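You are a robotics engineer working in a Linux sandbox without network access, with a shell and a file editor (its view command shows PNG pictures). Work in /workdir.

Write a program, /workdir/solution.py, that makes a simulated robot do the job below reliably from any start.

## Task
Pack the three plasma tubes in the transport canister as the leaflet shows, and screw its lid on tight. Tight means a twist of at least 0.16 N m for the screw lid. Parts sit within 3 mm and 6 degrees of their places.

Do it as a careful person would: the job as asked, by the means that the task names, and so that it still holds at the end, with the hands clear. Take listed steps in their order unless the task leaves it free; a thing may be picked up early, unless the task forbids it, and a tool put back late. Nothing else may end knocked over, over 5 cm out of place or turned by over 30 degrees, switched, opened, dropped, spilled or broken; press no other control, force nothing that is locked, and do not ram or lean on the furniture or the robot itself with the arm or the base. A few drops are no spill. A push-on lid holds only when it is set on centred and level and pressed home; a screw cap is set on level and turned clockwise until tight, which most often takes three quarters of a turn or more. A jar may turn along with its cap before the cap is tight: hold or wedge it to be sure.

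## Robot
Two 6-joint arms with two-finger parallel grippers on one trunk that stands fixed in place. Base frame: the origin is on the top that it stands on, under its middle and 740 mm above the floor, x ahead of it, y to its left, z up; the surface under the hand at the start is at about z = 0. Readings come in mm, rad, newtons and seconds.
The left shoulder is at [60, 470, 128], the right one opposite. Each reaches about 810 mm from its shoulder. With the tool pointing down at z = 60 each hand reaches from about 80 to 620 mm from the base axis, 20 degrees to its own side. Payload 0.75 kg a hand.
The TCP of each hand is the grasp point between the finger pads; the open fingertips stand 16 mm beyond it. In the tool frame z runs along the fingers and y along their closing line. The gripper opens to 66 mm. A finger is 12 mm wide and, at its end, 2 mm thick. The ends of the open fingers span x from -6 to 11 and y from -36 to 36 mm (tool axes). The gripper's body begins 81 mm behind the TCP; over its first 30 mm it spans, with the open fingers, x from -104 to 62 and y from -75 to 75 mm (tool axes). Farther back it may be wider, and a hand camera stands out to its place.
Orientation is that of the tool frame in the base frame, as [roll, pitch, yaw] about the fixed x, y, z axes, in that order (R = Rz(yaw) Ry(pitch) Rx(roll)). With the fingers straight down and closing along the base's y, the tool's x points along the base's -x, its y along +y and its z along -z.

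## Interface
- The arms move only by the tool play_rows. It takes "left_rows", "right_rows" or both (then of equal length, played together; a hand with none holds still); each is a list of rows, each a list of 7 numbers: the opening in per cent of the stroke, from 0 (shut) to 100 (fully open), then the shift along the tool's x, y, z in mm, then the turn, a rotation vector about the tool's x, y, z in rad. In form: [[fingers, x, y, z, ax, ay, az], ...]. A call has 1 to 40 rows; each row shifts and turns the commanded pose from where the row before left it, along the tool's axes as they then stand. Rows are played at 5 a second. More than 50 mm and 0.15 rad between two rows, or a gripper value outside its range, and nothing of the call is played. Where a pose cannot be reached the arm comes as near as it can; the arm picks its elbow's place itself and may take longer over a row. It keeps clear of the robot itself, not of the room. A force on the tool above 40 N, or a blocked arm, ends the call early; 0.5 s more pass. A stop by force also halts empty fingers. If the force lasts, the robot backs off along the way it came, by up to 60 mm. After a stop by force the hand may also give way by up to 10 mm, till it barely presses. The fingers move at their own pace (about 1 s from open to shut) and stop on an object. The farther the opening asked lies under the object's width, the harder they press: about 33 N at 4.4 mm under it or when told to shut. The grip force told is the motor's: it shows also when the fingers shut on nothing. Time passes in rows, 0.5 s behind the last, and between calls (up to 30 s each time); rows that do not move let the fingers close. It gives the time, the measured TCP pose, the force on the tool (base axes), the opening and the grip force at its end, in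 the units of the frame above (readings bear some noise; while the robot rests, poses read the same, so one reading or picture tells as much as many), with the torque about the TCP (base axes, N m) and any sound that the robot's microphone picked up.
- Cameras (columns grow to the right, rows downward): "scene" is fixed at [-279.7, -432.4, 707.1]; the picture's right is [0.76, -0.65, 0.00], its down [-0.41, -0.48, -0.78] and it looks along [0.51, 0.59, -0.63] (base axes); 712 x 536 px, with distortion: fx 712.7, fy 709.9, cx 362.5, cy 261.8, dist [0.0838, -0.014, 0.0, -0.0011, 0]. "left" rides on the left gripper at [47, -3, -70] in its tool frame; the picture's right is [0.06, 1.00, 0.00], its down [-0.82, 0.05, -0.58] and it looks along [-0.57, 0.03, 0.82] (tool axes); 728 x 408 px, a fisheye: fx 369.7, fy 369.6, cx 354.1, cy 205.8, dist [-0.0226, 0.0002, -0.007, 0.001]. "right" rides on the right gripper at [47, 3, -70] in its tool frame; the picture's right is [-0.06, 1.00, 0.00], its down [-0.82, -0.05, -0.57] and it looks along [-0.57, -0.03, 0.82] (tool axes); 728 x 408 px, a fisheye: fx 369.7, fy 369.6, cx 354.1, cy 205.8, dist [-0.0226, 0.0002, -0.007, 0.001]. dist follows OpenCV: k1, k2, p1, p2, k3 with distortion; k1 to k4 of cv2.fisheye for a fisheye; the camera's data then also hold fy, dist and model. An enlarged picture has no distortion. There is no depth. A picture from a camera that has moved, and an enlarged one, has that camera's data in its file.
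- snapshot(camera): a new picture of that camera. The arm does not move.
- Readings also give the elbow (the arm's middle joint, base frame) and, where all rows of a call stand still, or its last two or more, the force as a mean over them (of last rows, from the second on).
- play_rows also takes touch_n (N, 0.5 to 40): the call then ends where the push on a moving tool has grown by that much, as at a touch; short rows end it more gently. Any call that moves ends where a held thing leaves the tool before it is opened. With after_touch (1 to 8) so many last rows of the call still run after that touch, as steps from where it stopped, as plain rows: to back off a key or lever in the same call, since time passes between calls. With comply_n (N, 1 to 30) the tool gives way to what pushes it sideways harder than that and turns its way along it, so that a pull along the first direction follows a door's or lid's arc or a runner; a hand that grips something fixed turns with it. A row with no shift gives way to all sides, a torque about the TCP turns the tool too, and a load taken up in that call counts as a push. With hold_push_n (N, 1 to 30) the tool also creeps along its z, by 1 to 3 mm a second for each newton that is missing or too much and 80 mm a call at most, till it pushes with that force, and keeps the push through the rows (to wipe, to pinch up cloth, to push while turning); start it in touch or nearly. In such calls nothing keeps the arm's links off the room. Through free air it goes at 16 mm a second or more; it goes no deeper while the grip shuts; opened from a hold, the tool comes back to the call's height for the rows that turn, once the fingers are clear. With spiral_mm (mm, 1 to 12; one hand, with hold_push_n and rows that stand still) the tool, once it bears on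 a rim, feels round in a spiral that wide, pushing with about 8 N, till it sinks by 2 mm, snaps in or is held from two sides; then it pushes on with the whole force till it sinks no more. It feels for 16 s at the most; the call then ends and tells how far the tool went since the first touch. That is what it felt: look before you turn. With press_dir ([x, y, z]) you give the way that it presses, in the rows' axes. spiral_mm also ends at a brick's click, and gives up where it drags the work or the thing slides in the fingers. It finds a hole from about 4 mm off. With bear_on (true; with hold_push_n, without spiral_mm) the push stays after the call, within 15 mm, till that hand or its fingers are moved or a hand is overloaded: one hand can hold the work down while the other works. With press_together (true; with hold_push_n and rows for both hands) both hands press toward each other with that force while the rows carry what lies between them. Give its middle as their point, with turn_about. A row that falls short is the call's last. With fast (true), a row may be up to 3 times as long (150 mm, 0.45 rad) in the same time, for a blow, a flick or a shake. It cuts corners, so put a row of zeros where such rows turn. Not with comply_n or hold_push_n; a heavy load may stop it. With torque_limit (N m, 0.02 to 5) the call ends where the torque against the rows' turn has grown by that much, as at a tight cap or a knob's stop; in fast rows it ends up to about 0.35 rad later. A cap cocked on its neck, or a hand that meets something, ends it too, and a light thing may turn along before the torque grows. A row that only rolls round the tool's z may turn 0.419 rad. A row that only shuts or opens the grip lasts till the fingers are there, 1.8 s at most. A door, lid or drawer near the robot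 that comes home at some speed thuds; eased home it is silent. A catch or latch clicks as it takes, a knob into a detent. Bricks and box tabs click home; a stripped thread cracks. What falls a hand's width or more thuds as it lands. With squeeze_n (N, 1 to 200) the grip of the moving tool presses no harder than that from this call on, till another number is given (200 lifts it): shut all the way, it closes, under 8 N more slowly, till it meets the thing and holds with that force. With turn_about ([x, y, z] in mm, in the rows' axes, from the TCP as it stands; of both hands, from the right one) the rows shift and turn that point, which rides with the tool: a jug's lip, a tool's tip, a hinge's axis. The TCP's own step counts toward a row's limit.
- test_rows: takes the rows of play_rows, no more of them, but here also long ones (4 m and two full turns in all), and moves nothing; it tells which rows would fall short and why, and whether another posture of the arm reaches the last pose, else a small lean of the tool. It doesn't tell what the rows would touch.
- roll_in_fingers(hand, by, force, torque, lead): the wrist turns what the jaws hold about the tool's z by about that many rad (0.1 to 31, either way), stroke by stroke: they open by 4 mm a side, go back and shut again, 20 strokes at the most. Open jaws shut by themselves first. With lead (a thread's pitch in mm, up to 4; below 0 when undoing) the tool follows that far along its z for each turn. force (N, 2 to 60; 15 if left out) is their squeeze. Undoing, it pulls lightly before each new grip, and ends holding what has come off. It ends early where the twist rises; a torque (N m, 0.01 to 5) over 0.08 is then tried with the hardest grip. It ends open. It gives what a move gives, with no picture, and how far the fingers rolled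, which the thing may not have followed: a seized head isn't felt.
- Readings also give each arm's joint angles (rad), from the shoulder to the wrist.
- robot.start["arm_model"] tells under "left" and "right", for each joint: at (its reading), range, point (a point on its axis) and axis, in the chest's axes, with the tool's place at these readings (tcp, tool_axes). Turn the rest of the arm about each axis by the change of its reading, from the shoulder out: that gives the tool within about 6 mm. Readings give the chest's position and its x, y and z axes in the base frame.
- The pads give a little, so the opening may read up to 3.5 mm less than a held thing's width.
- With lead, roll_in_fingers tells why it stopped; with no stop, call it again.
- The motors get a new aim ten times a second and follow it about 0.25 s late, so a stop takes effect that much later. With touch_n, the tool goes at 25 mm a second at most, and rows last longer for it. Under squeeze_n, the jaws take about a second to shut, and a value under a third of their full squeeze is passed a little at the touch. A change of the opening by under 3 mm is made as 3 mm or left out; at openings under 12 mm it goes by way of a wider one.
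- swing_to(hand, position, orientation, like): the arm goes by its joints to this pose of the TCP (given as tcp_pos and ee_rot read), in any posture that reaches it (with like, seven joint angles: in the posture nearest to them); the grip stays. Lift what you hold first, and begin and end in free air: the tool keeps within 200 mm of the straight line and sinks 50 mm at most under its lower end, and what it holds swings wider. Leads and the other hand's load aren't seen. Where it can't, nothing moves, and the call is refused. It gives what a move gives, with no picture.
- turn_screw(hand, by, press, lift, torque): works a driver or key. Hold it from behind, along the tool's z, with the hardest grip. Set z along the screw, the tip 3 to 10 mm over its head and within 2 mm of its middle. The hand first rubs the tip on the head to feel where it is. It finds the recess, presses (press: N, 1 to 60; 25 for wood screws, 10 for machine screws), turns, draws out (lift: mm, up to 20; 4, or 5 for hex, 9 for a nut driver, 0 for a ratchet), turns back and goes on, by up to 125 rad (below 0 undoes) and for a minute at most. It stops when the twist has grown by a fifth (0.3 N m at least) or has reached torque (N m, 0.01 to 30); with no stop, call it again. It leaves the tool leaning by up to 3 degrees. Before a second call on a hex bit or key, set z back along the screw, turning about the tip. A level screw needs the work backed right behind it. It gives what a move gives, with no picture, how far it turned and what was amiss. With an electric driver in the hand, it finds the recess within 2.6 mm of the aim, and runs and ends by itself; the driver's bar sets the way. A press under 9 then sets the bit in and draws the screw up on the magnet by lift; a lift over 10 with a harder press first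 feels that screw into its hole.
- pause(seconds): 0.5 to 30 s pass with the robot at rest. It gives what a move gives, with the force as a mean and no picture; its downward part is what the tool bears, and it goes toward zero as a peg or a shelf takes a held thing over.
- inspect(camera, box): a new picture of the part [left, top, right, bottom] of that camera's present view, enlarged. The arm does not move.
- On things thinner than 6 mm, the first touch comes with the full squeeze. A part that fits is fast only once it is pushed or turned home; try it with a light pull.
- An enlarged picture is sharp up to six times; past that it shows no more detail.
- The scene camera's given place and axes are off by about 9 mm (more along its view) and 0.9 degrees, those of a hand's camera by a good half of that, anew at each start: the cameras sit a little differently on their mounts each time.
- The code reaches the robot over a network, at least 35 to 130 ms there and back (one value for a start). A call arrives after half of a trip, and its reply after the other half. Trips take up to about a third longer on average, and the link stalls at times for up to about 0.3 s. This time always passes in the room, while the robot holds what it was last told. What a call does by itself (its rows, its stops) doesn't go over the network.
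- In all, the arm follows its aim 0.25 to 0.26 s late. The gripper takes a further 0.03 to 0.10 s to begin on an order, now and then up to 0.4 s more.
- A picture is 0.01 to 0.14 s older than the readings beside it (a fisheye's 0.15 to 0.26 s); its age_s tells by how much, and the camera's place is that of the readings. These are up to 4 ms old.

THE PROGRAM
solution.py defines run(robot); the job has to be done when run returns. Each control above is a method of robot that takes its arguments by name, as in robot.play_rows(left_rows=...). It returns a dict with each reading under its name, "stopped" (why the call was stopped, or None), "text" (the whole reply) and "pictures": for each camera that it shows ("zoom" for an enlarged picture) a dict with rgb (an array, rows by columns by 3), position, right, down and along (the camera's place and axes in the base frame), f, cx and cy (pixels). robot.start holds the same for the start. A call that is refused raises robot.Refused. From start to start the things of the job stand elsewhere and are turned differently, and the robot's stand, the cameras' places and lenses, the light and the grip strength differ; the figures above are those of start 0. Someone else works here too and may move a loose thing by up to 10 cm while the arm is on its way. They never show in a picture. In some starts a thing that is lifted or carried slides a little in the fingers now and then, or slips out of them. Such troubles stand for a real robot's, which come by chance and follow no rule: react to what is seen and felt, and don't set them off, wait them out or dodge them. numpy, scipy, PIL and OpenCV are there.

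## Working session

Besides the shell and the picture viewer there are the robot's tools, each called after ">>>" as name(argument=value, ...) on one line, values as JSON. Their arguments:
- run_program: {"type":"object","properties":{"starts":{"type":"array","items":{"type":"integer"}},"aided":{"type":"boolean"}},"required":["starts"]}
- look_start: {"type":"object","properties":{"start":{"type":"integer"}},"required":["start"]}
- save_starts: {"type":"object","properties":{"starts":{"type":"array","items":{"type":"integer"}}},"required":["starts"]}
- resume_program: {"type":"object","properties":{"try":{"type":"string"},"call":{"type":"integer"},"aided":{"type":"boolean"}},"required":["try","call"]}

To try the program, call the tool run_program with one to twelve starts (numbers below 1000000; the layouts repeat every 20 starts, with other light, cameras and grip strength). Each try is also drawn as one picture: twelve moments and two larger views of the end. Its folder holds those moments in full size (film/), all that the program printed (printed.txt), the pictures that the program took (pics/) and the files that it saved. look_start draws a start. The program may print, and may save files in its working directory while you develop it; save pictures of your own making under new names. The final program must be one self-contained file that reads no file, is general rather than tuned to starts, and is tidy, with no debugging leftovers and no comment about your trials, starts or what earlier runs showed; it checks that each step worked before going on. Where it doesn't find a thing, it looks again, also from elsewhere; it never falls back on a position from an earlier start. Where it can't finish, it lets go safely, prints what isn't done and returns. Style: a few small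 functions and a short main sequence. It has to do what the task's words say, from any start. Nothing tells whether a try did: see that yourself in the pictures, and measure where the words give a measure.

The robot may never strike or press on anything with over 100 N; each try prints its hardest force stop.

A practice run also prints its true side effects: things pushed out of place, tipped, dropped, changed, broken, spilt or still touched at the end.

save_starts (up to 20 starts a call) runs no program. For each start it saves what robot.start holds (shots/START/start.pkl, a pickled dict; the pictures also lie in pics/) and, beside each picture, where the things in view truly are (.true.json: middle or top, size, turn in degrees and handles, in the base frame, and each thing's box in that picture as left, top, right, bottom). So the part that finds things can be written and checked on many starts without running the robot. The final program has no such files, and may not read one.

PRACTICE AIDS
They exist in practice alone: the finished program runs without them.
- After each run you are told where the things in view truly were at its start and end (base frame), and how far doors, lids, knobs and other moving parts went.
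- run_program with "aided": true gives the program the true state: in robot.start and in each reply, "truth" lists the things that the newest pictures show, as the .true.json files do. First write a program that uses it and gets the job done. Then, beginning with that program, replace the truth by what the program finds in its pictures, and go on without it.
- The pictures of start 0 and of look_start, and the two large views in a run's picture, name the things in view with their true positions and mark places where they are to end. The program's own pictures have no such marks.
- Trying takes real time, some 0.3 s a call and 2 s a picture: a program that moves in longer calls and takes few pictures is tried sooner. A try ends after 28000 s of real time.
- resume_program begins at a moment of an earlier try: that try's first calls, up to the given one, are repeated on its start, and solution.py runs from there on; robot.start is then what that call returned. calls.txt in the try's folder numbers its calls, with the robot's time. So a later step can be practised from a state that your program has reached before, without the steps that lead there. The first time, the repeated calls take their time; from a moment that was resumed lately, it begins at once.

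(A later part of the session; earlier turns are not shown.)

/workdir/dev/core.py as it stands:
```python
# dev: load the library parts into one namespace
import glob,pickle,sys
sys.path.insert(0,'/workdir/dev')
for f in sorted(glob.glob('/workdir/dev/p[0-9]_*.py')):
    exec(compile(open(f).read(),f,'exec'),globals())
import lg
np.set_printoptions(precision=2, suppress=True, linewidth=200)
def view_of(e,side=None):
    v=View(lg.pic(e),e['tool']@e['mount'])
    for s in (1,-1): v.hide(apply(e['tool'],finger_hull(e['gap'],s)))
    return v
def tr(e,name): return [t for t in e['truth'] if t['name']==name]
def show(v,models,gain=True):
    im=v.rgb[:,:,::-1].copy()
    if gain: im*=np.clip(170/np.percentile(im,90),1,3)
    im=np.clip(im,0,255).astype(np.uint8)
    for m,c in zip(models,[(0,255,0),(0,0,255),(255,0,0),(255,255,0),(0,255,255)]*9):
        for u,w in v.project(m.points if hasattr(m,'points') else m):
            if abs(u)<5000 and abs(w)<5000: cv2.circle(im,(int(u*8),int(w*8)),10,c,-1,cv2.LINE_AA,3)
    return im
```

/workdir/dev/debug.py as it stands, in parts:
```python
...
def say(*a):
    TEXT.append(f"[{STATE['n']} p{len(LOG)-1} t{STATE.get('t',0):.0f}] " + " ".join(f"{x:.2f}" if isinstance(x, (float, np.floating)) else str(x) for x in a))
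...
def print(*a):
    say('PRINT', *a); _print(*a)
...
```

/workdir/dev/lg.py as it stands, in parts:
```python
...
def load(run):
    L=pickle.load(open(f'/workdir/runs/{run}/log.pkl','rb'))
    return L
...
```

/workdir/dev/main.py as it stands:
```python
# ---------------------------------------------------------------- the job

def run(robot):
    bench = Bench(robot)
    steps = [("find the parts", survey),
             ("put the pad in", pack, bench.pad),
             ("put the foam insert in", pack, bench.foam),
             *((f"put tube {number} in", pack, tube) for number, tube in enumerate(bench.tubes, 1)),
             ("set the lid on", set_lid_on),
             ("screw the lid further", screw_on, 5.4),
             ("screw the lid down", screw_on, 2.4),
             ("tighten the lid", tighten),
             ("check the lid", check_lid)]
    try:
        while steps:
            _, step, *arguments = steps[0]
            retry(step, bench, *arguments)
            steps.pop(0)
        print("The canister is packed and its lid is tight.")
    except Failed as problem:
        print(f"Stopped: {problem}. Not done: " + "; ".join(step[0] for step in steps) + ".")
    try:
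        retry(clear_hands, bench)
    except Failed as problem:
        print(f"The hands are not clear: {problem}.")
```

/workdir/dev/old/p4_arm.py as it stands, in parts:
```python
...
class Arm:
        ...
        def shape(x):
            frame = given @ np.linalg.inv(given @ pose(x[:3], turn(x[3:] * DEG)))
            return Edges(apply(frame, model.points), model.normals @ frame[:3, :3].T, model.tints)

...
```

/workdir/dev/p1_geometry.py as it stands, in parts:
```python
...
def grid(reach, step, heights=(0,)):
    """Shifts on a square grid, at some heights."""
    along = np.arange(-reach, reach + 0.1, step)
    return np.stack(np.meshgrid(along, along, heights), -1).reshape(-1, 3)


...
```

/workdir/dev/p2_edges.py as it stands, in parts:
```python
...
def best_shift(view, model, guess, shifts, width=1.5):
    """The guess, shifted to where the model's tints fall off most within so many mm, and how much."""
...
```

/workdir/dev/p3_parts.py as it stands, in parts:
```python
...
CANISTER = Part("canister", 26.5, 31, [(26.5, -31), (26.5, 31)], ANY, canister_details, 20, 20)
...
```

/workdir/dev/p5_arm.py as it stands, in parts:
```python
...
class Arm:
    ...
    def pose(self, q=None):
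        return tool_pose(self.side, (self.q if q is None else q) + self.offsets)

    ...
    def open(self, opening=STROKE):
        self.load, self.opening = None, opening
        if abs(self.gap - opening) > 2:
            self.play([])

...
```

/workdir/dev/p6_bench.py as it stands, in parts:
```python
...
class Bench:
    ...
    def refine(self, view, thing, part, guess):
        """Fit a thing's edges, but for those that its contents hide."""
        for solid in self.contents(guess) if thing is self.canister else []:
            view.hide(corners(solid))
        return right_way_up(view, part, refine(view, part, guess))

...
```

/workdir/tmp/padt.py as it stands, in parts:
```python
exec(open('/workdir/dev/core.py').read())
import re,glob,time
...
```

```bash
cd /workdir; cat > tmp/trk.py <<'E'
exec(open('/workdir/dev/core.py').read())
import re,glob,time
from multiprocessing import Pool
def jobs_of(f):
    out=[]
    for l in open(f):
        m=re.match(r'\[\d+ p(\d+) t\d+\]\s+see canister \[(.*?)\] ax\[(.*?)\] (\S+) (\S+)\s+\S*\s*T\[(.*?)\] t(\d+)',l)
        if m and float(m.group(4))<0.88: out.append((int(m.group(1)),np.array(m.group(2).split(),float),float(m.group(4)),float(m.group(5)),np.array(m.group(6).split(','),float)))
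    return out
def work(f):
    L=pickle.load(open(f.replace('say.txt','log.pkl'),'rb')); res=[]
    for p,c,sh,vis,T in jobs_of(f):
        e=L[p]; v=view_of(e); centre,rad=e['args']; reach=rad-CANISTER.size
        h=np.unpackbits(e['hidden'])[:v.hidden[::4,::4].size].reshape(v.hidden[::4,::4].shape); v.hidden=cv2.resize(h,None,fx=4,fy=4,interpolation=0)[:v.hidden.shape[0],:v.hidden.shape[1]]
        g=pose(centre); t0=time.time()
        fs=[refine(v,CANISTER,best_shift(v,CANISTER.edges,g,grid(reach,1.5,(z,)))[0]) for z in range(-12,13,4)]
        r=max(fs,key=lambda r:r.share)
        res.append(f"{f.split('/')[-2]} p{p} reach {reach:.0f} old {(c-T).round(1)} {sh} new {(r.pose[:3,3]-T).round(1)} {r.share:.2f} {r.visible:.2f} {[int(x.share*100) for x in fs]} {time.time()-t0:.1f}")
    return res
for r in Pool(2).map(work,sorted(glob.glob('/workdir/runs/032_start*/say.txt'))): print(*r,sep='\n')
E
time python3 tmp/trk.py | cut -c1-170
```

```text
032_start46 p51 reach 20 old [-2.4  0.3 -2.4] 0.84 new [-2.7 -0.3 -3.3] 0.88 0.39 [62, 79, 87, 88, 85, 79, 77] 0.2
032_start46 p53 reach 20 old [-2.   1.   0.9] 0.83 new [-3.4  0.2 -2. ] 0.85 0.57 [47, 84, 83, 82, 82, 81, 77] 0.3
032_start46 p57 reach 20 old [-1.6 -0.6 -5. ] 0.67 new [-2.4  0.1 -3.4] 0.88 0.56 [65, 65, 87, 83, 74, 73, 54] 0.2
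032_start46 p59 reach 20 old [-3.8 -0.3 -0.6] 0.84 new [-3.6 -0.3 -1. ] 0.89 0.54 [61, 74, 79, 88, 89, 81, 77] 0.2
032_start49 p3 reach 56 old [-24.5  -6.1 -10. ] 0.71 new [-21.1  -5.5 -13.4] 0.95 1.00 [94, 95, 69, 59, 32, 31, 25] 0.9
032_start49 p4 reach 36 old [-10.2  10.   -5.4] 0.49 new [-12.1   5.1   2. ] 0.95 1.00 [38, 41, 46, 62, 51, 94, 94] 0.4
032_start49 p6 reach 56 old [-24.5  -5.6 -10. ] 0.72 new [-21.   -5.1 -13.5] 0.94 1.00 [94, 71, 71, 46, 41, 30, 29] 0.9
032_start49 p15 reach 56 old [ 3.1  8.3 -0.7] 0.85 new [ 3.1  8.3 -0.8] 0.86 1.00 [59, 84, 86, 85, 84, 85, 82] 0.9
032_start49 p43 reach 20 old [ 5.   1.3 -1.9] 0.84 new [ 4.6  0.9 -2.9] 0.87 0.63 [59, 85, 86, 84, 83, 81, 76] 0.2
032_start49 p48 reach 20 old [ 5.3  0.6 -2.1] 0.85 new [ 5.3  0.5 -2.6] 0.87 0.59 [63, 86, 87, 86, 84, 84, 84] 0.2
032_start49 p56 reach 20 old [ 5.3  2.2 -0.1] 0.85 new [ 4.7  1.1 -2.4] 0.91 0.55 [55, 89, 91, 89, 87, 83, 77] 0.2
032_start49 p62 reach 20 old [ 3.7  0.3 -1.5] 0.84 new [ 3.9  0.4 -2. ] 0.86 0.59 [68, 83, 84, 86, 82, 80, 63] 0.2
032_start49 p67 reach 20 old [ 4.8 -6.8 -3.8] 0.82 new [ 4.9 -6.8 -3.6] 0.83 0.54 [66, 73, 80, 82, 74, 71, 58] 0.2
032_start50 p13 reach 36 old [12.4 19.4 -9.6] 0.67 new [ 13.3  16.2 -13. ] 0.95 1.00 [94, 67, 67, 31, 25, 23, 23] 0.5
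032_start50 p43 reach 20 old [ 6.  -6.  -0.8] 0.83 new [ 5.9 -6.2 -1.3] 0.84 0.62 [47, 82, 83, 84, 82, 79, 64] 0.2
032_start50 p48 reach 20 old [ 6.6 -6.2 -1.6] 0.83 new [ 6.6 -6.1 -1.3] 0.85 0.64 [65, 82, 83, 83, 85, 83, 83] 0.2
032_start50 p54 reach 20 old [ 6.8 -6.4 -1.2] 0.87 new [ 6.8 -6.5 -1.4] 0.86 0.59 [65, 83, 86, 86, 86, 80, 79] 0.2
032_start50 p56 reach 20 old [ 5.6 -5.6 -0.6] 0.87 new [ 5.6 -6.  -1.2] 0.89 0.60 [57, 87, 85, 88, 86, 82, 75] 0.2
032_start50 p60 reach 20 old [ 5.3 -6.  -1.8] 0.87 new [ 5.3 -6.  -2.2] 0.88 0.59 [65, 87, 87, 87, 85, 86, 78] 0.2
032_start50 p62 reach 20 old [ 6.1 -8.4 -1.9] 0.85 new [ 5.6 -8.7 -0.9] 0.84 0.64 [51, 70, 81, 82, 82, 83, 64] 0.2
032_start50 p66 reach 20 old [ 7.1 -4.9 -1.4] 0.84 new [ 7.2 -4.9 -1.2] 0.84 0.67 [54, 83, 83, 84, 78, 79, 73] 0.2
032_start51 p42 reach 20 old [3.3 2.6 2.1] 0.8 new [ 2.2  1.6 -0.5] 0.90 0.57 [55, 86, 86, 89, 86, 80, 78] 0.2
032_start51 p53 reach 20 old [ 2.5  0.4 -3. ] 0.84 new [ 2.5  0.4 -3. ] 0.85 0.62 [60, 59, 85, 83, 81, 79, 77] 0.2
032_start51 p55 reach 20 old [1.9 2.  0.3] 0.86 new [1.9 1.9 0.1] 0.87 0.63 [47, 61, 84, 86, 86, 86, 82] 0.2
032_start51 p59 reach 20 old [ 1.9  1.1 -0.5] 0.85 new [ 1.8  1.  -1.5] 0.89 0.52 [68, 86, 88, 89, 87, 85, 80] 0.3
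032_start51 p61 reach 20 old [ 1.9  0.5 -1.1] 0.85 new [ 1.6  0.3 -0.3] 0.87 0.65 [59, 82, 84, 85, 86, 84, 76] 0.2
032_start51 p65 reach 20 old [ 0.9 -2.8 -1. ] 0.84 new [ 1.  -2.8 -0.8] 0.85 0.56 [64, 77, 82, 84, 84, 84, 68] 0.2
032_start52 p8 reach 16 old [-3.5  2.5 -0.4] 0.87 new [-3.8  2.  -0.2] 0.89 1.00 [46, 58, 86, 86, 88, 50, 47] 0.2
032_start52 p39 reach 20 old [2.9 1.4 0. ] 0.81 new [ 2.8  1.2 -0.4] 0.86 0.60 [61, 85, 86, 82, 84, 78, 74] 0.2
032_start52 p44 reach 20 old [3.1 1.2 0.7] 0.86 new [3.1 1.2 0.3] 0.87 0.60 [72, 74, 85, 86, 84, 85, 85] 0.2
032_start52 p46 reach 20 old [ 3.2  1.1 -0.7] 0.87 new [ 3.2  1.1 -0.7] 0.87 0.64 [59, 86, 87, 86, 83, 78, 67] 0.2
032_start52 p50 reach 20 old [4.3 1.8 3.4] 0.77 new [ 3.8  1.2 -0.4] 0.78 0.59 [72, 69, 68, 78, 76, 78, 75] 0.2
032_start52 p55 reach 20 old [3.2 2.2 0.9] 0.83 new [ 3.1  1.6 -0.1] 0.84 0.59 [59, 84, 84, 84, 83, 83, 75] 0.2
032_start52 p59 reach 20 old [3.2 0.9 0.1] 0.87 new [3.4 0.7 0.2] 0.99 0.48 [73, 80, 98, 98, 98, 98, 56] 0.2
032_start52 p61 reach 20 old [1.7 0.8 2.6] 0.82 new [ 3.1  0.9 -0. ] 0.87 0.58 [65, 87, 84, 82, 83, 82, 81] 0.3
032_start52 p65 reach 20 old [ 2.5 -0.4 -0.6] 0.84 new [ 2.5 -0.3 -0.6] 0.83 0.61 [66, 80, 82, 82, 81, 66, 59] 0.2
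032_start52 p66 reach 20 old [ 2.1 -1.2 -2.8] 0.73 new [ 3.2 -1.6 -0.3] 0.74 0.65 [66, 61, 72, 72, 72, 73, 72] 0.2
032_start53 p13 reach 36 old [-11.2 -19.3  -1.6] 0.46 new [-12.3 -13.3   6.4] 0.94 1.00 [45, 35, 41, 41, 45, 92, 93] 0.5
032_start53 p16 reach 36 old [ -7.3 -20.6  -2.2] 0.53 new [-12.8 -13.1   6. ] 0.94 1.00 [38, 37, 42, 49, 52, 47, 93] 0.5
032_start53 p18 reach 56 old [-25.4  -7.1  -9.3] 0.87 new [-25.3  -7.1  -9.4] 0.87 1.00 [87, 86, 66, 65, 41, 41, 34] 0.9
032_start53 p19 reach 36 old [ -9.7 -19.1  -2.2] 0.49 new [-13.  -13.1   6.2] 0.94 1.00 [41, 39, 35, 43, 51, 94, 94] 0.4
032_start53 p22 reach 36 old [ -9.9 -18.5  -1.9] 0.51 new [-12.7 -12.9   6.2] 0.94 1.00 [37, 40, 39, 43, 50, 93, 93] 0.4
032_start53 p36 reach 36 old [-11.4 -18.5  -1.8] 0.47 new [-12.5 -12.6   6. ] 0.94 1.00 [39, 39, 43, 43, 47, 92, 94] 0.4
032_start53 p39 reach 36 old [ -7.  -21.4  -3. ] 0.56 new [-12.9 -13.    6. ] 0.94 1.00 [41, 39, 39, 43, 54, 93, 93] 0.4
032_start53 p73 reach 20 old [-7.6  4.2 -0.9] 0.84 new [-7.5  4.1 -1.1] 0.86 0.64 [59, 82, 85, 85, 84, 83, 79] 0.2
032_start53 p76 reach 20 old [-7.7  4.4 -0.6] 0.84 new [-7.6  4.3 -0.9] 0.86 0.64 [77, 83, 84, 86, 85, 84, 73] 0.2
032_start53 p87 reach 20 old [-6.4  4.3  1.3] 0.83 new [-6.3  4.4  1.5] 0.84 0.61 [66, 60, 81, 83, 82, 83, 82] 0.2
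032_start53 p89 reach 20 old [-6.2  4.5  1.3] 0.83 new [-7.6  3.7 -1.6] 0.89 0.57 [87, 89, 88, 85, 84, 81, 77] 0.2
032_start53 p93 reach 20 old [-6.8  3.7 -0.9] 0.84 new [-7.1  3.3 -3.4] 0.89 0.55 [66, 65, 88, 81, 78, 78, 76] 0.2
032_start53 p99 reach 20 old [-8.6  3.6 -2.9] 0.84 new [-8.5  3.5 -2.7] 0.85 0.64 [59, 82, 85, 85, 84, 70, 62] 0.2
032_start54 p3 reach 56 old [7.4 2.5 1.2] 0.87 new [7.4 2.5 1.1] 0.86 1.00 [54, 54, 85, 86, 85, 85, 84] 0.9
032_start54 p9 reach 16 old [-7.2  3.6 -1.5] 0.72 new [-7.2  3.5 -1.4] 0.73 1.00 [46, 71, 72, 72, 72, 72, 25] 0.2
032_start54 p12 reach 56 old [-6.6 17.7 -7.7] 0.67 new [ -2.4  16.7 -11.7] 0.94 1.00 [93, 94, 65, 64, 31, 34, 36] 0.9
032_start54 p16 reach 16 old [11.6  4.4  0.8] 0.85 new [11.6  4.4  0.8] 0.85 1.00 [52, 47, 83, 84, 83, 84, 45] 0.2
032_start54 p18 reach 16 old [11.9  4.9 -0.2] 0.77 new [11.9  4.9 -0.1] 0.79 1.00 [48, 48, 77, 77, 78, 78, 38] 0.2
032_start54 p41 reach 20 old [ 2.6  1.5 -0.2] 0.72 new [ 2.6  1.5 -0.2] 0.73 1.00 [54, 51, 72, 72, 71, 71, 43] 0.2
032_start54 p42 reach 20 old [2.9 2.4 2. ] 0.68 new [2.1 1.3 0.2] 0.73 0.61 [61, 68, 73, 70, 68, 67, 62] 0.3
032_start54 p47 reach 20 old [ 2.4  2.5 -0.3] 0.73 new [ 2.3  2.2 -1.4] 0.79 0.48 [67, 73, 78, 78, 71, 62, 60] 0.3
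032_start54 p49 reach 20 old [2.  1.8 0.4] 0.74 new [2.2 2.  0.8] 0.75 0.61 [61, 62, 74, 74, 73, 69, 65] 0.2
032_start54 p53 reach 20 old [ 2.5  2.4 -1.2] 0.75 new [2.8 2.9 0.6] 0.71 0.55 [64, 68, 67, 71, 67, 65, 66] 0.2
032_start54 p55 reach 20 old [3.  2.  0.1] 0.76 new [3.  2.  0.3] 0.74 0.63 [48, 57, 73, 74, 73, 71, 64] 0.2
032_start54 p59 reach 20 old [ 3.6  1.7 -3. ] 0.65 new [2.6 2.4 0.9] 0.88 0.57 [73, 72, 68, 67, 88, 79, 77] 0.2
032_start55 p49 reach 20 old [-2.2  3.8  1.3] 0.8 new [-2.9  2.8 -2.6] 0.82 0.57 [68, 71, 82, 81, 79, 77, 79] 0.2
032_start55 p55 reach 20 old [-3.2  3.6 -1.8] 0.83 new [-3.1  3.4 -2.9] 0.82 0.56 [70, 71, 82, 81, 79, 78, 77] 0.2
032_start55 p63 reach 20 old [-3.3 -0.9 -2.6] 0.87 new [-3.2 -0.9 -2.5] 0.86 0.64 [67, 85, 85, 86, 84, 73, 63] 0.2
032_start57 p3 reach 56 old [ -1.9 299.6   0.9] 0.25 new [-15.7 279.2   0.1] 0.30 1.00 [25, 27, 26, 30, 26, 23, 26] 0.9
032_start57 p4 reach 56 old [  7.7 271.5  -1.7] 0.31 new [  8.6 280.1 -12.4] 0.33 1.00 [33, 31, 28, 30, 29, 29, 31] 0.8
032_start57 p8 reach 16 old [-9.4  3.3 -1.5] 0.87 new [-9.4  3.3 -1.5] 0.89 1.00 [58, 86, 87, 88, 88, 87, 49] 0.2
032_start57 p13 reach 16 old [-4.4  5.6 -1.7] 0.84 new [-4.7  5.4 -1.4] 0.84 1.00 [53, 82, 82, 82, 83, 84, 49] 0.2
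032_start57 p44 reach 20 old [-0.7  2.5 -0.5] 0.82 new [-0.5  2.4 -1. ] 0.87 0.63 [62, 87, 85, 85, 81, 76, 72] 0.2
032_start57 p49 reach 20 old [-0.4  1.4 -0.4] 0.87 new [-0.3  1.3 -0.5] 0.93 0.61 [65, 71, 92, 92, 92, 58, 75] 0.2
032_start57 p51 reach 20 old [1.4 2.7 1.2] 0.83 new [ 0.4  2.2 -0.9] 0.90 0.61 [66, 88, 90, 89, 82, 82, 78] 0.2
032_start57 p57 reach 20 old [0.3 4.  1. ] 0.86 new [-0.1  3.5 -1.1] 0.87 0.60 [65, 86, 83, 86, 86, 84, 79] 0.2
032_start57 p61 reach 20 old [ 0.6  3.2 -2.1] 0.86 new [ 0.7  3.1 -0.4] 0.91 0.59 [67, 68, 90, 91, 81, 79, 77] 0.2
032_start57 p63 reach 20 old [-1.   3.1 -0.1] 0.85 new [-1.1  3.1 -0. ] 0.86 0.62 [65, 79, 84, 83, 85, 83, 74] 0.2
032_start57 p68 reach 20 old [-0.7  4.9 -2. ] 0.78 new [-0.6  4.8 -1.7] 0.77 0.63 [60, 67, 77, 77, 73, 72, 61] 0.2
032_start59 p47 reach 20 old [ 5.8  2.5 -2.1] 0.85 new [ 5.8  2.1 -2.8] 0.89 0.62 [53, 89, 86, 84, 86, 83, 75] 0.2
032_start59 p51 reach 20 old [ 6.5  1.1 -1. ] 0.85 new [ 6.4  1.  -1.3] 0.87 0.57 [63, 86, 86, 87, 87, 80, 80] 0.2
032_start59 p63 reach 20 old [ 4.4 -2.  -1.7] 0.82 new [ 4.5 -2.  -1.3] 0.82 0.64 [60, 65, 70, 82, 82, 72, 68] 0.2
032_start64 p43 reach 20 old [ 0.2  1.4 -1.3] 0.87 new [ 0.4  0.9 -2.3] 0.90 0.61 [54, 85, 89, 88, 87, 87, 76] 0.2
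032_start64 p50 reach 20 old [ 0.3  2.1 -0.3] 0.86 new [ 0.3  1.7 -1.1] 0.86 0.61 [65, 66, 84, 86, 86, 82, 72] 0.2
032_start64 p56 reach 20 old [-0.3  1.5 -1.6] 0.86 new [-0.1  1.3 -2.1] 0.90 0.63 [51, 88, 90, 85, 85, 83, 74] 0.2
032_start64 p60 reach 20 old [ 0.1  1.8 -2.3] 0.81 new [ 0.2  1.5 -1.9] 0.90 0.36 [74, 82, 84, 90, 81, 78, 71] 0.2
032_start64 p70 reach 20 old [ 142.9 -109.     1.9] 0.08 new [138.9 -82.7   9.8] 0.15 0.72 [5, 10, 9, 3, 7, 6, 14] 0.2
032_start64 p72 reach 24 old [304.8 162.3  -9.2] 0.36 new [320.1 161.1  -2.1] 0.38 0.45 [32, 35, 37, 37, 31, 35, 17] 0.3
032_start64 p73 reach 24 old [ 137.5 -159.     0.2] 0.19 new [ 135.9 -163.1   -8.2] 0.20 0.60 [19, 20, 17, 16, 15, 17, 16] 0.3

real	0m14.865s
user	0m26.828s
sys	0m0.689s
```

```bash
cd /workdir && wc -l dev/p*.py dev/main.py && cat dev/p1_geometry.py dev/p2_edges.py
```

```text
  143 dev/p1_geometry.py
  168 dev/p2_edges.py
   74 dev/p3_parts.py
   87 dev/p4_find.py
  254 dev/p5_arm.py
  254 dev/p6_bench.py
  231 dev/p7_handle.py
  305 dev/p8_pack.py
    6 dev/plan.py
   14 dev/plot.py
   25 dev/main.py
 1561 total
"""Pack pad, foam insert and three plasma tubes in the canister and screw its lid on.

Lengths are in mm, angles in rad. A pose is a 4 x 4 matrix in the base frame. Every part is
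a cylinder whose outline is fitted to the edges in the pictures of the hand cameras.
"""
import itertools
from collections import namedtuple
from functools import partial

import cv2
import numpy as np
from numpy.linalg import inv, norm
from scipy.optimize import least_squares
from scipy.spatial.transform import Rotation

X, Y, Z = np.eye(3)
DEG = np.pi / 180


class Failed(Exception):
    """A step could not be done."""


# ---------------------------------------------------------------- geometry

def unit(v):
    return v / np.maximum(norm(v, axis=-1, keepdims=True), 1e-12)


def angle(a, b):
    return np.arccos(np.clip(unit(a) @ unit(b), -1, 1))


def turn(vector):
    """Rotation matrix of a rotation vector."""
    return cv2.Rodrigues(np.array(vector, float))[0]


def turn_of(matrix):
    return Rotation.from_matrix(matrix).as_rotvec()


def turn_onto(a, b):
    """The smallest rotation that takes direction a to direction b."""
    return turn(unit(np.cross(a, b + 1e-7 * np.array([1, 2, 3]))) * angle(a, b))


def pose(place=(0, 0, 0), axes=np.eye(3)):
    matrix = np.eye(4)
    matrix[:3, :3], matrix[:3, 3] = axes, place
    return matrix


def apply(frame, points):
    return np.asarray(points, float) @ frame[:3, :3].T + frame[:3, 3]


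def shifted(frame, shift):
    return pose(frame[:3, 3] + shift, frame[:3, :3])


def spin(yaw):
    return pose(axes=turn(Z * yaw))


def downward(yaw, pitch=0.0):
    """Axes of a tool that points down; pitch swings its fingers toward its camera's side."""
    return turn(Z * yaw) @ np.diag([-1.0, 1, -1]) @ turn(Y * pitch)


def nudged(frame, x):
    """A pose shifted by x[:3] and turned by x[3:] degrees, in its own axes."""
    return frame @ pose(x[:3], turn(x[3:] * DEG))


def around(angles):
    """Directions in the x-y plane."""
    return np.stack([np.cos(angles), np.sin(angles), np.zeros_like(angles)], -1)


def grid(reach, step, heights=(0,)):
    """Shifts on a square grid, at some heights."""
    along = np.arange(-reach, reach + 0.1, step)
    return np.stack(np.meshgrid(along, along, heights), -1).reshape(-1, 3)


def realigned(old, new):
    """A round part's new pose, with its old turn about its own axis."""
    return pose(new[:3, 3], turn_onto(old[:3, 2], new[:3, 2]) @ old[:3, :3])


# ---------------------------------------------------------------- arm model

SIDES = {"left": -1, "right": 1}
UPPER_ARM, FOREARM, HAND, ELBOW_BEND = 305.9, 300.0, 199.75, 0.196
JOINT_LOW = np.array([-3.0, -1.7, 0.52, -2.9, -1.7, -2.95])
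JOINT_HIGH = np.array([3.0, 1.15, 2.95, 2.9, 2.1, 2.95])
STIFFNESS = np.array([43, 265, 227, 10, 37, 10.0])        # of the joints, in N m to a rad
STROKE = 66.0
TIP = 16.0                                 # the fingertips' place along the tool's z
PAD_X = 3.5                                # the middle of the finger pads along the tool's x
FLANGE = np.array([[0, 0, 1.0], [0, 1, 0], [-1, 0, 0]])


def shoulder(side):
    return np.array([60, -470 * side, 128.0])


def tool_pose(side, q):
    """Forward kinematics of the six joints."""
    waist = turn(Z * side * q[0])
    fore = waist @ turn(Y * (q[1] + q[2] - np.pi / 2))
    axes = fore @ turn(X * side * q[3]) @ turn(Y * q[4]) @ turn(X * side * q[5]) @ FLANGE
    upper = waist @ turn(Y * (q[1] + ELBOW_BEND))
    return pose(shoulder(side) + UPPER_ARM * upper[:, 2] + FOREARM * fore[:, 0] + HAND * axes[:, 2], axes)


def joints_for(side, frame, bend=1):
    """Inverse kinematics, with the elbow up and the wrist bent down (1) or up (-1)."""
    wrist = frame[:3, 3] - HAND * frame[:3, 2] - shoulder(side)
    wrist *= min(1, 600 / norm(wrist))
    heading, out, span = np.arctan2(wrist[1], wrist[0]), np.hypot(*wrist[:2]), norm(wrist)
    cosine = (UPPER_ARM ** 2 + span ** 2 - FOREARM ** 2) / (2 * UPPER_ARM * span)
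    lean = np.arctan2(out, wrist[2]) - np.arccos(np.clip(cosine, -1, 1))
    dip = np.arctan2(UPPER_ARM * np.cos(lean) - wrist[2], out - UPPER_ARM * np.sin(lean))
    m = (turn(Z * heading) @ turn(Y * dip)).T @ frame[:3, :3] @ FLANGE.T
    return np.array([side * heading, lean - ELBOW_BEND, dip + np.pi / 2 - lean + ELBOW_BEND,
                     side * np.arctan2(bend * m[1, 0], -bend * m[2, 0]), bend * np.arccos(np.clip(m[0, 0], -1, 1)),
                     side * np.arctan2(bend * m[0, 1], bend * m[0, 2])])


def slack(q):
    """How far the joints are from their limits, from a straight wrist, and the hand from the forearm."""
    return min(*(q - JOINT_LOW), *(JOINT_HIGH - q), abs(q[4]) - 0.3, max(1.85 - q[4], 2.3 - abs(q[5])))


def camera_mount(side):
    """The hand camera's given pose in the tool frame."""
    along = unit(np.array([-0.574, -0.034 * side, 0.818]))
    down = unit(np.cross(along, [-0.0596 * side, 0.9982, 0]))
    return pose([47.2, 2.9 * side, -69.7 + 0.25 * side], np.c_[np.cross(down, along), down, along])


# ---------------------------------------------------------------- edge fitting

BRIGHT = np.array([1, 1, 1]) / 3          # tints: weights on the logarithms of red, green, blue
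DARK = -BRIGHT
YELLOW = np.array([-1.2, 2.2, -1.0])
ORANGE = np.array([1.0, -0.6, -0.4])
PURPLE = np.array([0.6, -1.2, 0.6])
TAN = np.array([1.0, 0, -1.0])
ANY = np.zeros(3)                         # an edge between any two colours

Edges = namedtuple("Edges", "points normals tints")
Fit = namedtuple("Fit", "pose share visible")


class View:
    """An undistorted picture, the camera's pose, and the pixels that the hand hides."""

    def __init__(self, picture, camera):
        self.rgb = cv2.GaussianBlur(picture["rgb"].astype(np.float32), (0, 0), 1.0)
        self.f, self.middle = picture["f"], np.array([picture["cx"], picture["cy"]])
        self.eye, self.axes = camera[:3, 3], camera[:3, :3]
        self.size = np.array(self.rgb.shape[1::-1])
        self.hidden = np.zeros(self.rgb.shape[:2], np.uint8)

    def project(self, points):
        p = (points - self.eye) @ self.axes
        return p[..., :2] / np.maximum(p[..., 2:], 1.0) * self.f + self.middle

    def ray(self, pixel):
        pixel = (np.asarray(pixel, float) - self.middle) / self.f
        return unit(np.concatenate([pixel, np.ones_like(pixel[..., :1])], -1) @ self.axes.T)

    def scale(self, point):
        """Pixels to the mm near a point."""
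        return self.f / max((point - self.eye) @ self.axes[:, 2], 20.0)

    def hide(self, points, grow=4):
        ahead = points[(points - self.eye) @ self.axes[:, 2] > 10]
        if len(ahead):
            hull = cv2.convexHull(np.clip(self.project(ahead), -2e4, 2e4).astype(np.int32))
            cv2.fillConvexPoly(self.hidden, hull, 1)
            cv2.polylines(self.hidden, [hull], True, 1, 2 * grow)

    def shows(self, pixels):
        inside = np.all((pixels > 2) & (pixels < self.size - 3), -1)
        u, v = np.moveaxis(np.clip(pixels, 0, self.size - 1).astype(int), -1, 0)
        return inside & (self.hidden[v, u] == 0)

    def colours(self, pixels):
        """Colours at an n x m array of pixels."""
        return cv2.remap(self.rgb, pixels.astype(np.float32), None, cv2.INTER_LINEAR,
                         borderMode=cv2.BORDER_REPLICATE)

    def tint_at(self, points, tint):
        """A tint's strength at an n x m array of points; not a number where they are hidden."""
        pixels = self.project(points)
        return np.where(self.shows(pixels), shades(self.colours(pixels)) @ tint, np.nan)


def shades(rgb):
    return np.log(rgb + 12)


def edges(eye, points, tangents, inward, tint):
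    """Edge points with the outward normals of their planes of sight; the tint lies inward."""
    normals = unit(np.cross(points - eye, tangents))
    normals *= -np.sign(np.sum(normals * inward, -1, keepdims=True))
    return Edges(points, normals, np.tile(tint, (len(points), 1)))


def joined(*lists):
    return Edges(*map(np.vstack, zip(*lists)))


def only(model, keep):
    return Edges(*(values[keep] for values in model))


def line(eye, a, b, inward, tint, count):
    return edges(eye, np.linspace(a, b, count), b - a, inward, tint)


def circle(eye, centre, radius, tint, count):
    out = around(np.arange(count) * 2 * np.pi / count)
    return edges(eye, centre + radius * out, np.cross(Z, out), -out, tint)


def near_side(eye, model):
    """Which points on a cylinder round the z axis have their wall turned toward the eye."""
    return np.sum((eye - model.points)[:, :2] * model.points[:, :2], 1) > 0


def surface(profile, count=72):
    """Points on the solid of revolution of a list of (radius, height)."""
    out = around(np.arange(count) * 2 * np.pi / count)
    return np.vstack([radius * out + height * Z for radius, height in profile])


def outline(eye, profile, tint, count):
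    """Evenly spaced points on the silhouette of a convex solid of revolution."""
    points = surface(profile)
    middle = points.mean(0)
    seen = (points - eye) @ turn_onto(Z, middle - eye)
    flat = seen[:, :2] / np.maximum(seen[:, 2:], 1.0)
    hull = cv2.convexHull(flat.astype(np.float32), returnPoints=False)[:, 0]
    hull = np.r_[hull, hull[0]]
    along = np.r_[0, np.cumsum(norm(np.diff(flat[hull], axis=0), axis=1))] + 1e-9 * np.arange(len(hull))
    index = np.interp((np.arange(count) + 0.5) / count * along[-1], along, np.arange(len(hull)))
    first, second = points[hull[index.astype(int)]], points[hull[index.astype(int) + 1]]
    samples = first + index[:, None] % 1 * (second - first)
    return edges(eye, samples, second - first, middle - samples, tint)


def falls(model, change):
    """How much each edge point's tint falls off, given changes of colour with the points last but one."""
    return np.where(model.tints.any(1), np.sum(change * model.tints, -1), np.abs(change).mean(-1))


def search(view, model, reach):
    """For each edge point, how far along its normal its tint falls off most, in pixels."""
    pixels, across = view.project(model.points), unit((model.normals @ view.axes)[:, :2])
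    steps = np.arange(-np.ceil(reach) - 4, np.ceil(reach) + 4.1, 0.5)
    track = pixels[:, None] + across[:, None] * steps[:, None]
    rgb = view.colours(track)
    change, steps = shades(rgb[:, :-8]) - shades(rgb[:, 8:]), steps[4:-4]
    fall = falls(model, change.swapaxes(0, 1)).T * view.shows(track[:, 4:-4])
    best = np.argmax(fall * np.exp(-0.5 * (steps / reach) ** 2), 1)
    slope = norm(rgb[:, 2:-6] - rgb[:, 6:-2], axis=-1)
    weight = slope ** 4 * (np.abs(steps - steps[best, None]) <= 2) + 1e-9
    clear = fall[np.arange(len(best)), best] > 0.05
    return weight @ steps / weight.sum(1), across, clear & view.shows(pixels)


def fit(view, model, guess, shift, tilt, spin=10.0):
    """Adjust a pose, known to so many mm and degrees, till the edges model(eye) lie on the picture's.

    Gives it with the share of the visible edge points that match and the share that is visible.
    """
    spread, x = np.array([shift, shift, shift, tilt, tilt, spin], float), np.zeros(6)
    scale = view.scale(guess[:3, 3])
    reach, close = np.clip(shift * scale, 3, 40), max(1.5, 0.4 * scale)
    for width in np.r_[np.geomspace(reach, close + 1, int(2 + 2 * np.log2(reach))), close + 1]:
        frame = nudged(guess, x)
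        local = model(apply(inv(frame), view.eye))
        placed = Edges(apply(frame, local.points), local.normals @ frame[:3, :3].T, local.tints)
        miss, across, good = search(view, placed, width)
        pixels, step = view.project(placed.points), np.zeros(6)
        slopes = np.array([np.sum((view.project(apply(nudged(guess, x + dx), local.points)) - pixels) * across, 1)
                           for dx in 0.01 * np.eye(6)]).T / 0.01
        for tolerance in (width, width / 2, width / 3, width / 3):
            weight = good / (1 + ((miss - slopes @ step) / tolerance) ** 2) ** 2 / (1 + width / 3) ** 2
            step = np.linalg.solve(slopes.T * weight @ slopes + np.diag(spread ** -2),
                                   slopes.T @ (weight * miss) - x / spread ** 2)
        x = x + step
    matched, visible = good / (1 + ((miss - slopes @ step) / close) ** 4), view.shows(pixels)
    return Fit(nudged(guess, x), matched.sum() / max(visible.sum(), 1), visible.mean())


def best_shift(view, model, guess, shifts, width=1.5):
    """The guess, shifted to where the model's tints fall off most within so many mm, and how much."""
    local = model(apply(inv(guess), view.eye))
    across = unit((local.normals @ guess[:3, :3].T @ view.axes)[:, :2]) * width * view.scale(guess[:3, 3])
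    pixels = view.project(apply(guess, local.points) + shifts[:, None])
    change = shades(view.colours(pixels - across)) - shades(view.colours(pixels + across))
    scores = np.mean(np.tanh(3 * falls(local, change)) * view.shows(pixels), 1)
    return shifted(guess, shifts[np.argmax(scores)]), scores.max()
```

```bash
cd /workdir && cat dev/p3_parts.py dev/p4_find.py
```

```text
# ---------------------------------------------------------------- the parts

class Part(namedtuple("Part", "name radius half profile tint details depth squeeze")):
    """A round part. Its origin is its middle, and its z axis points to the end that belongs on top.

    The profile is that of its tinted piece. It is gripped depth mm below its top with squeeze newtons.
    """

    def edges(self, eye):
        return joined(outline(eye, self.profile, self.tint, 90), *self.details(eye))

    def hull(self, frame):
        return apply(frame, surface([(self.radius, -self.half), (self.radius, self.half)], 24))

    def foot(self, frame):
        """The height of its lowest point."""
        return self.hull(frame)[:, 2].min()

    @property
    def size(self):
        return np.hypot(self.radius, self.half)

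    @property
    def opening(self):
        return min(2 * self.radius + 14, STROKE)

    @property
    def patch(self):
        """The middle of its tinted piece, along its axis."""
        return (self.profile[0][1] + self.profile[-1][1]) / 2


def rounded(radius, top, bevel):
    return [(radius - bevel * (1 - np.cos(a)), top - bevel * (1 - np.sin(a))) for a in np.linspace(0, np.pi / 2, 4)]


def canister_details(eye):
    return [circle(eye, 30 * Z, 23.5, DARK, 70)]


def pad_details(eye):
    shoulder_line = circle(eye, 6.5 * np.sign(eye[2]) * Z, 22.45, ANY, 50)
    return [only(shoulder_line, near_side(eye, shoulder_line))]


def foam_details(eye):
    return [circle(eye, (hole - 0.5 * Z) * [1, 1, np.sign(eye[2])], 6.75, DARK, 16) for hole in HOLES
            if abs(eye[2]) - 25 > 0.4 * norm(eye)]


def tube_details(eye, low):
    body = outline(eye, [(6.5, 23)] + [(r, -z) for r, z in rounded(6.5, 40.5, 6.5)], ANY, 90)
    body.tints[body.points[:, 2] < -18] = TAN
    return [only(body, (body.points[:, 2] > low) & (body.points[:, 2] < 14))]


def lid_details(eye):
    return [circle(eye, -28.5 * Z, 27.2, DARK, 40)] if eye[2] < -29.5 - 0.3 * norm(eye) else []


HOLES = 12 * around(np.arange(3) * 2 * np.pi / 3) + 25 * Z
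CAP = [(7, 23.5), (7.8, 24.5)] + rounded(7.8, 40.5, 2)
CANISTER = Part("canister", 26.5, 31, [(26.5, -31), (26.5, 31)], ANY, canister_details, 20, 20)
PAD = Part("pad", 22.5, 8, [(21, -8), (22.45, -6.5), (22.45, 6.5), (21, 8)], YELLOW, pad_details, 9.5, 5)
FOAM = Part("foam insert", 22.5, 25, [(22.45, -25), (22.45, 25)], DARK, foam_details, 12, 8)
TUBE = Part("tube", 8, 40.5, CAP, 0.6 * PURPLE + 0.35 * DARK, partial(tube_details, low=-41), 14, 12)
RACKED_TUBE = TUBE._replace(details=partial(tube_details, low=-10))
LID = Part("lid", 30, 29.5, [(29.7, -29.5), (30, -29)] + rounded(30, 29.5, 3.5), ORANGE, lid_details, 24, 200)

# Heights of the middles of the packed parts, and of the lid when set on and when screwed down.
PAD_HOME, FOAM_HOME, TUBE_HOME, LID_SET_ON, LID_HOME = 12.0, 45.0, 60.5, 86.0, 79.7
THREAD = 0.52                              # mm of travel to a rad


# ---------------------------------------------------------------- finding parts in a picture

def leaning(tilt, count):
    """Axes that lean by so many degrees, all round."""
    return list(around(np.arange(count) * 2 * np.pi / count) * np.sin(tilt * DEG) + Z * np.cos(tilt * DEG))


# A way for a part to lie about: its possible axes, the height of its tinted piece, and how that looks from
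# above: at a height (level), a tint is stronger on one circle (inner) than on another (outer).
Lie = namedtuple("Lie", "part axes height level tint inner outer")
STANDING = [Z] + leaning(11, 6) + leaning(22, 10)
LOOSE_CANISTER = Lie(CANISTER, [Z], 31, 62, BRIGHT, 25, 20.5)
LOOSE_PAD = Lie(PAD, STANDING + leaning(33, 12), 17, 20, YELLOW, 12, 33)
LOOSE_FOAM = Lie(FOAM, STANDING + leaning(90, 30)[:15], 27, 30, DARK, 15, 40)
LOOSE_LID = Lie(LID, STANDING + leaning(90, 30)[:15], 35, 35, ORANGE, 18, 52)
TUBE_IN_RACK = Lie(RACKED_TUBE, [Z], 82.5, 82.5, PURPLE, 3, 17)
FALLEN_TUBE = Lie(TUBE, leaning(90, 48), 12, 12, PURPLE, 3, 17)
PAD_ON_RIM = LOOSE_PAD._replace(height=66, level=70)
FOAM_ON_RIM = LOOSE_FOAM._replace(axes=STANDING, height=84, level=87)
LID_ON_CANISTER = Lie(LID, [Z], 83, 83, ORANGE, 18, 52)
TABLE = np.moveaxis(np.mgrid[-70:370:2.0, -480:480:2.0, 0:1][..., 0], 0, -1)


def spots(view, lie):
    """Places where the picture looks as if a part lay there, the likeliest first."""
    score, places = 0, TABLE + lie.level * Z
    for out in around(np.arange(16) * np.pi / 8):
        inner, outer = (view.tint_at(places + radius * out, lie.tint) for radius in (lie.inner, lie.outer))
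        score += np.nan_to_num(np.tanh(2 * (inner - outer))) / 16
    score = cv2.GaussianBlur(score, (0, 0), abs(lie.outer - lie.inner) / 10)
    peaks = (score > 0.25) & (score == cv2.dilate(score, np.ones((21, 21)))) & (places[..., 0] < 350)
    return (TABLE + lie.height * Z)[peaks][np.argsort(-score[peaks])]


def boards(view):
    """Where the table is covered by the tan boards."""
    tan = view.tint_at(TABLE + 10 * Z, TAN)
    covered = np.nan_to_num(tan - np.nanmedian(tan[20:150, 80:400])) > 0.15
    covered = cv2.morphologyEx(covered.astype(np.uint8), cv2.MORPH_OPEN, np.ones((7, 7), np.uint8))
    return cv2.dilate(covered, np.ones((5, 5), np.uint8)) > 0


def spun(view, foam, filled=0):
    """The foam's pose, turned till its free holes lie on dark spots and the filled ones under purple ones."""
    ring = around(np.arange(8) * np.pi / 4)
    holes = (HOLES[filled:, None] + 4.5 * ring) * [1, 1, np.sign(apply(inv(foam), view.eye)[2])]
    caps = HOLES[:, None] + 6 * ring + (TUBE_HOME + TUBE.half - FOAM_HOME - FOAM.half) * Z

    def score(frame):
        dark = np.nan_to_num(view.tint_at(apply(frame, holes), DARK) + 5).mean()
        return dark + np.nansum(view.tint_at(apply(frame, caps), PURPLE)[:filled]) / 8
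    return max((foam @ spin(a * DEG) for a in (range(-180, 180, 2) if filled else range(-60, 60, 2))), key=score)


def flipped(frame):
    return frame @ pose(axes=turn(X * np.pi))


def refine(view, part, guess, shift=3, tilt=5):
    """Fit a part's outline and then its details."""
    if part is FOAM:
        bare = partial(outline, profile=part.profile, tint=part.tint, count=90)
        guess, shift, tilt = spun(view, fit(view, bare, guess, shift, tilt).pose), 2, 3
    return fit(view, part.edges, guess, shift, tilt)


def scan(view, lie, spot, reach):
    """The likeliest pose of a part that lies within reach of a spot."""
    part = lie.part
    model = partial(outline, profile=part.profile, tint=part.tint, count=60) if part in (FOAM, LID) else part.edges
    guesses = [best_shift(view, model, pose(spot - axis * part.patch, turn_onto(Z, axis)), grid(reach, 2))
               for axis in lie.axes]
    guesses.sort(key=lambda guess: -guess[1])
    return max((refine(view, part, guess, 4, 8) for guess, _ in guesses[:5]), key=lambda found: found.share).pose


def right_way_up(view, part, found):
    """Tell the lid's open end from its top; of pad and foam, either end may be on top."""
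    def merit(lid):                        # it tells more if the mouth's inner edge matches too
        return lid.share + 0.13 * len(lid_details(apply(inv(lid.pose), view.eye))) + 0.03 * (lid is found)
    if part is LID:
        return max(found, refine(view, part, flipped(found.pose)), key=merit)
    if part in (PAD, FOAM) and found.pose[2, 2] < 0:
        return found._replace(pose=flipped(found.pose))
    return found
```

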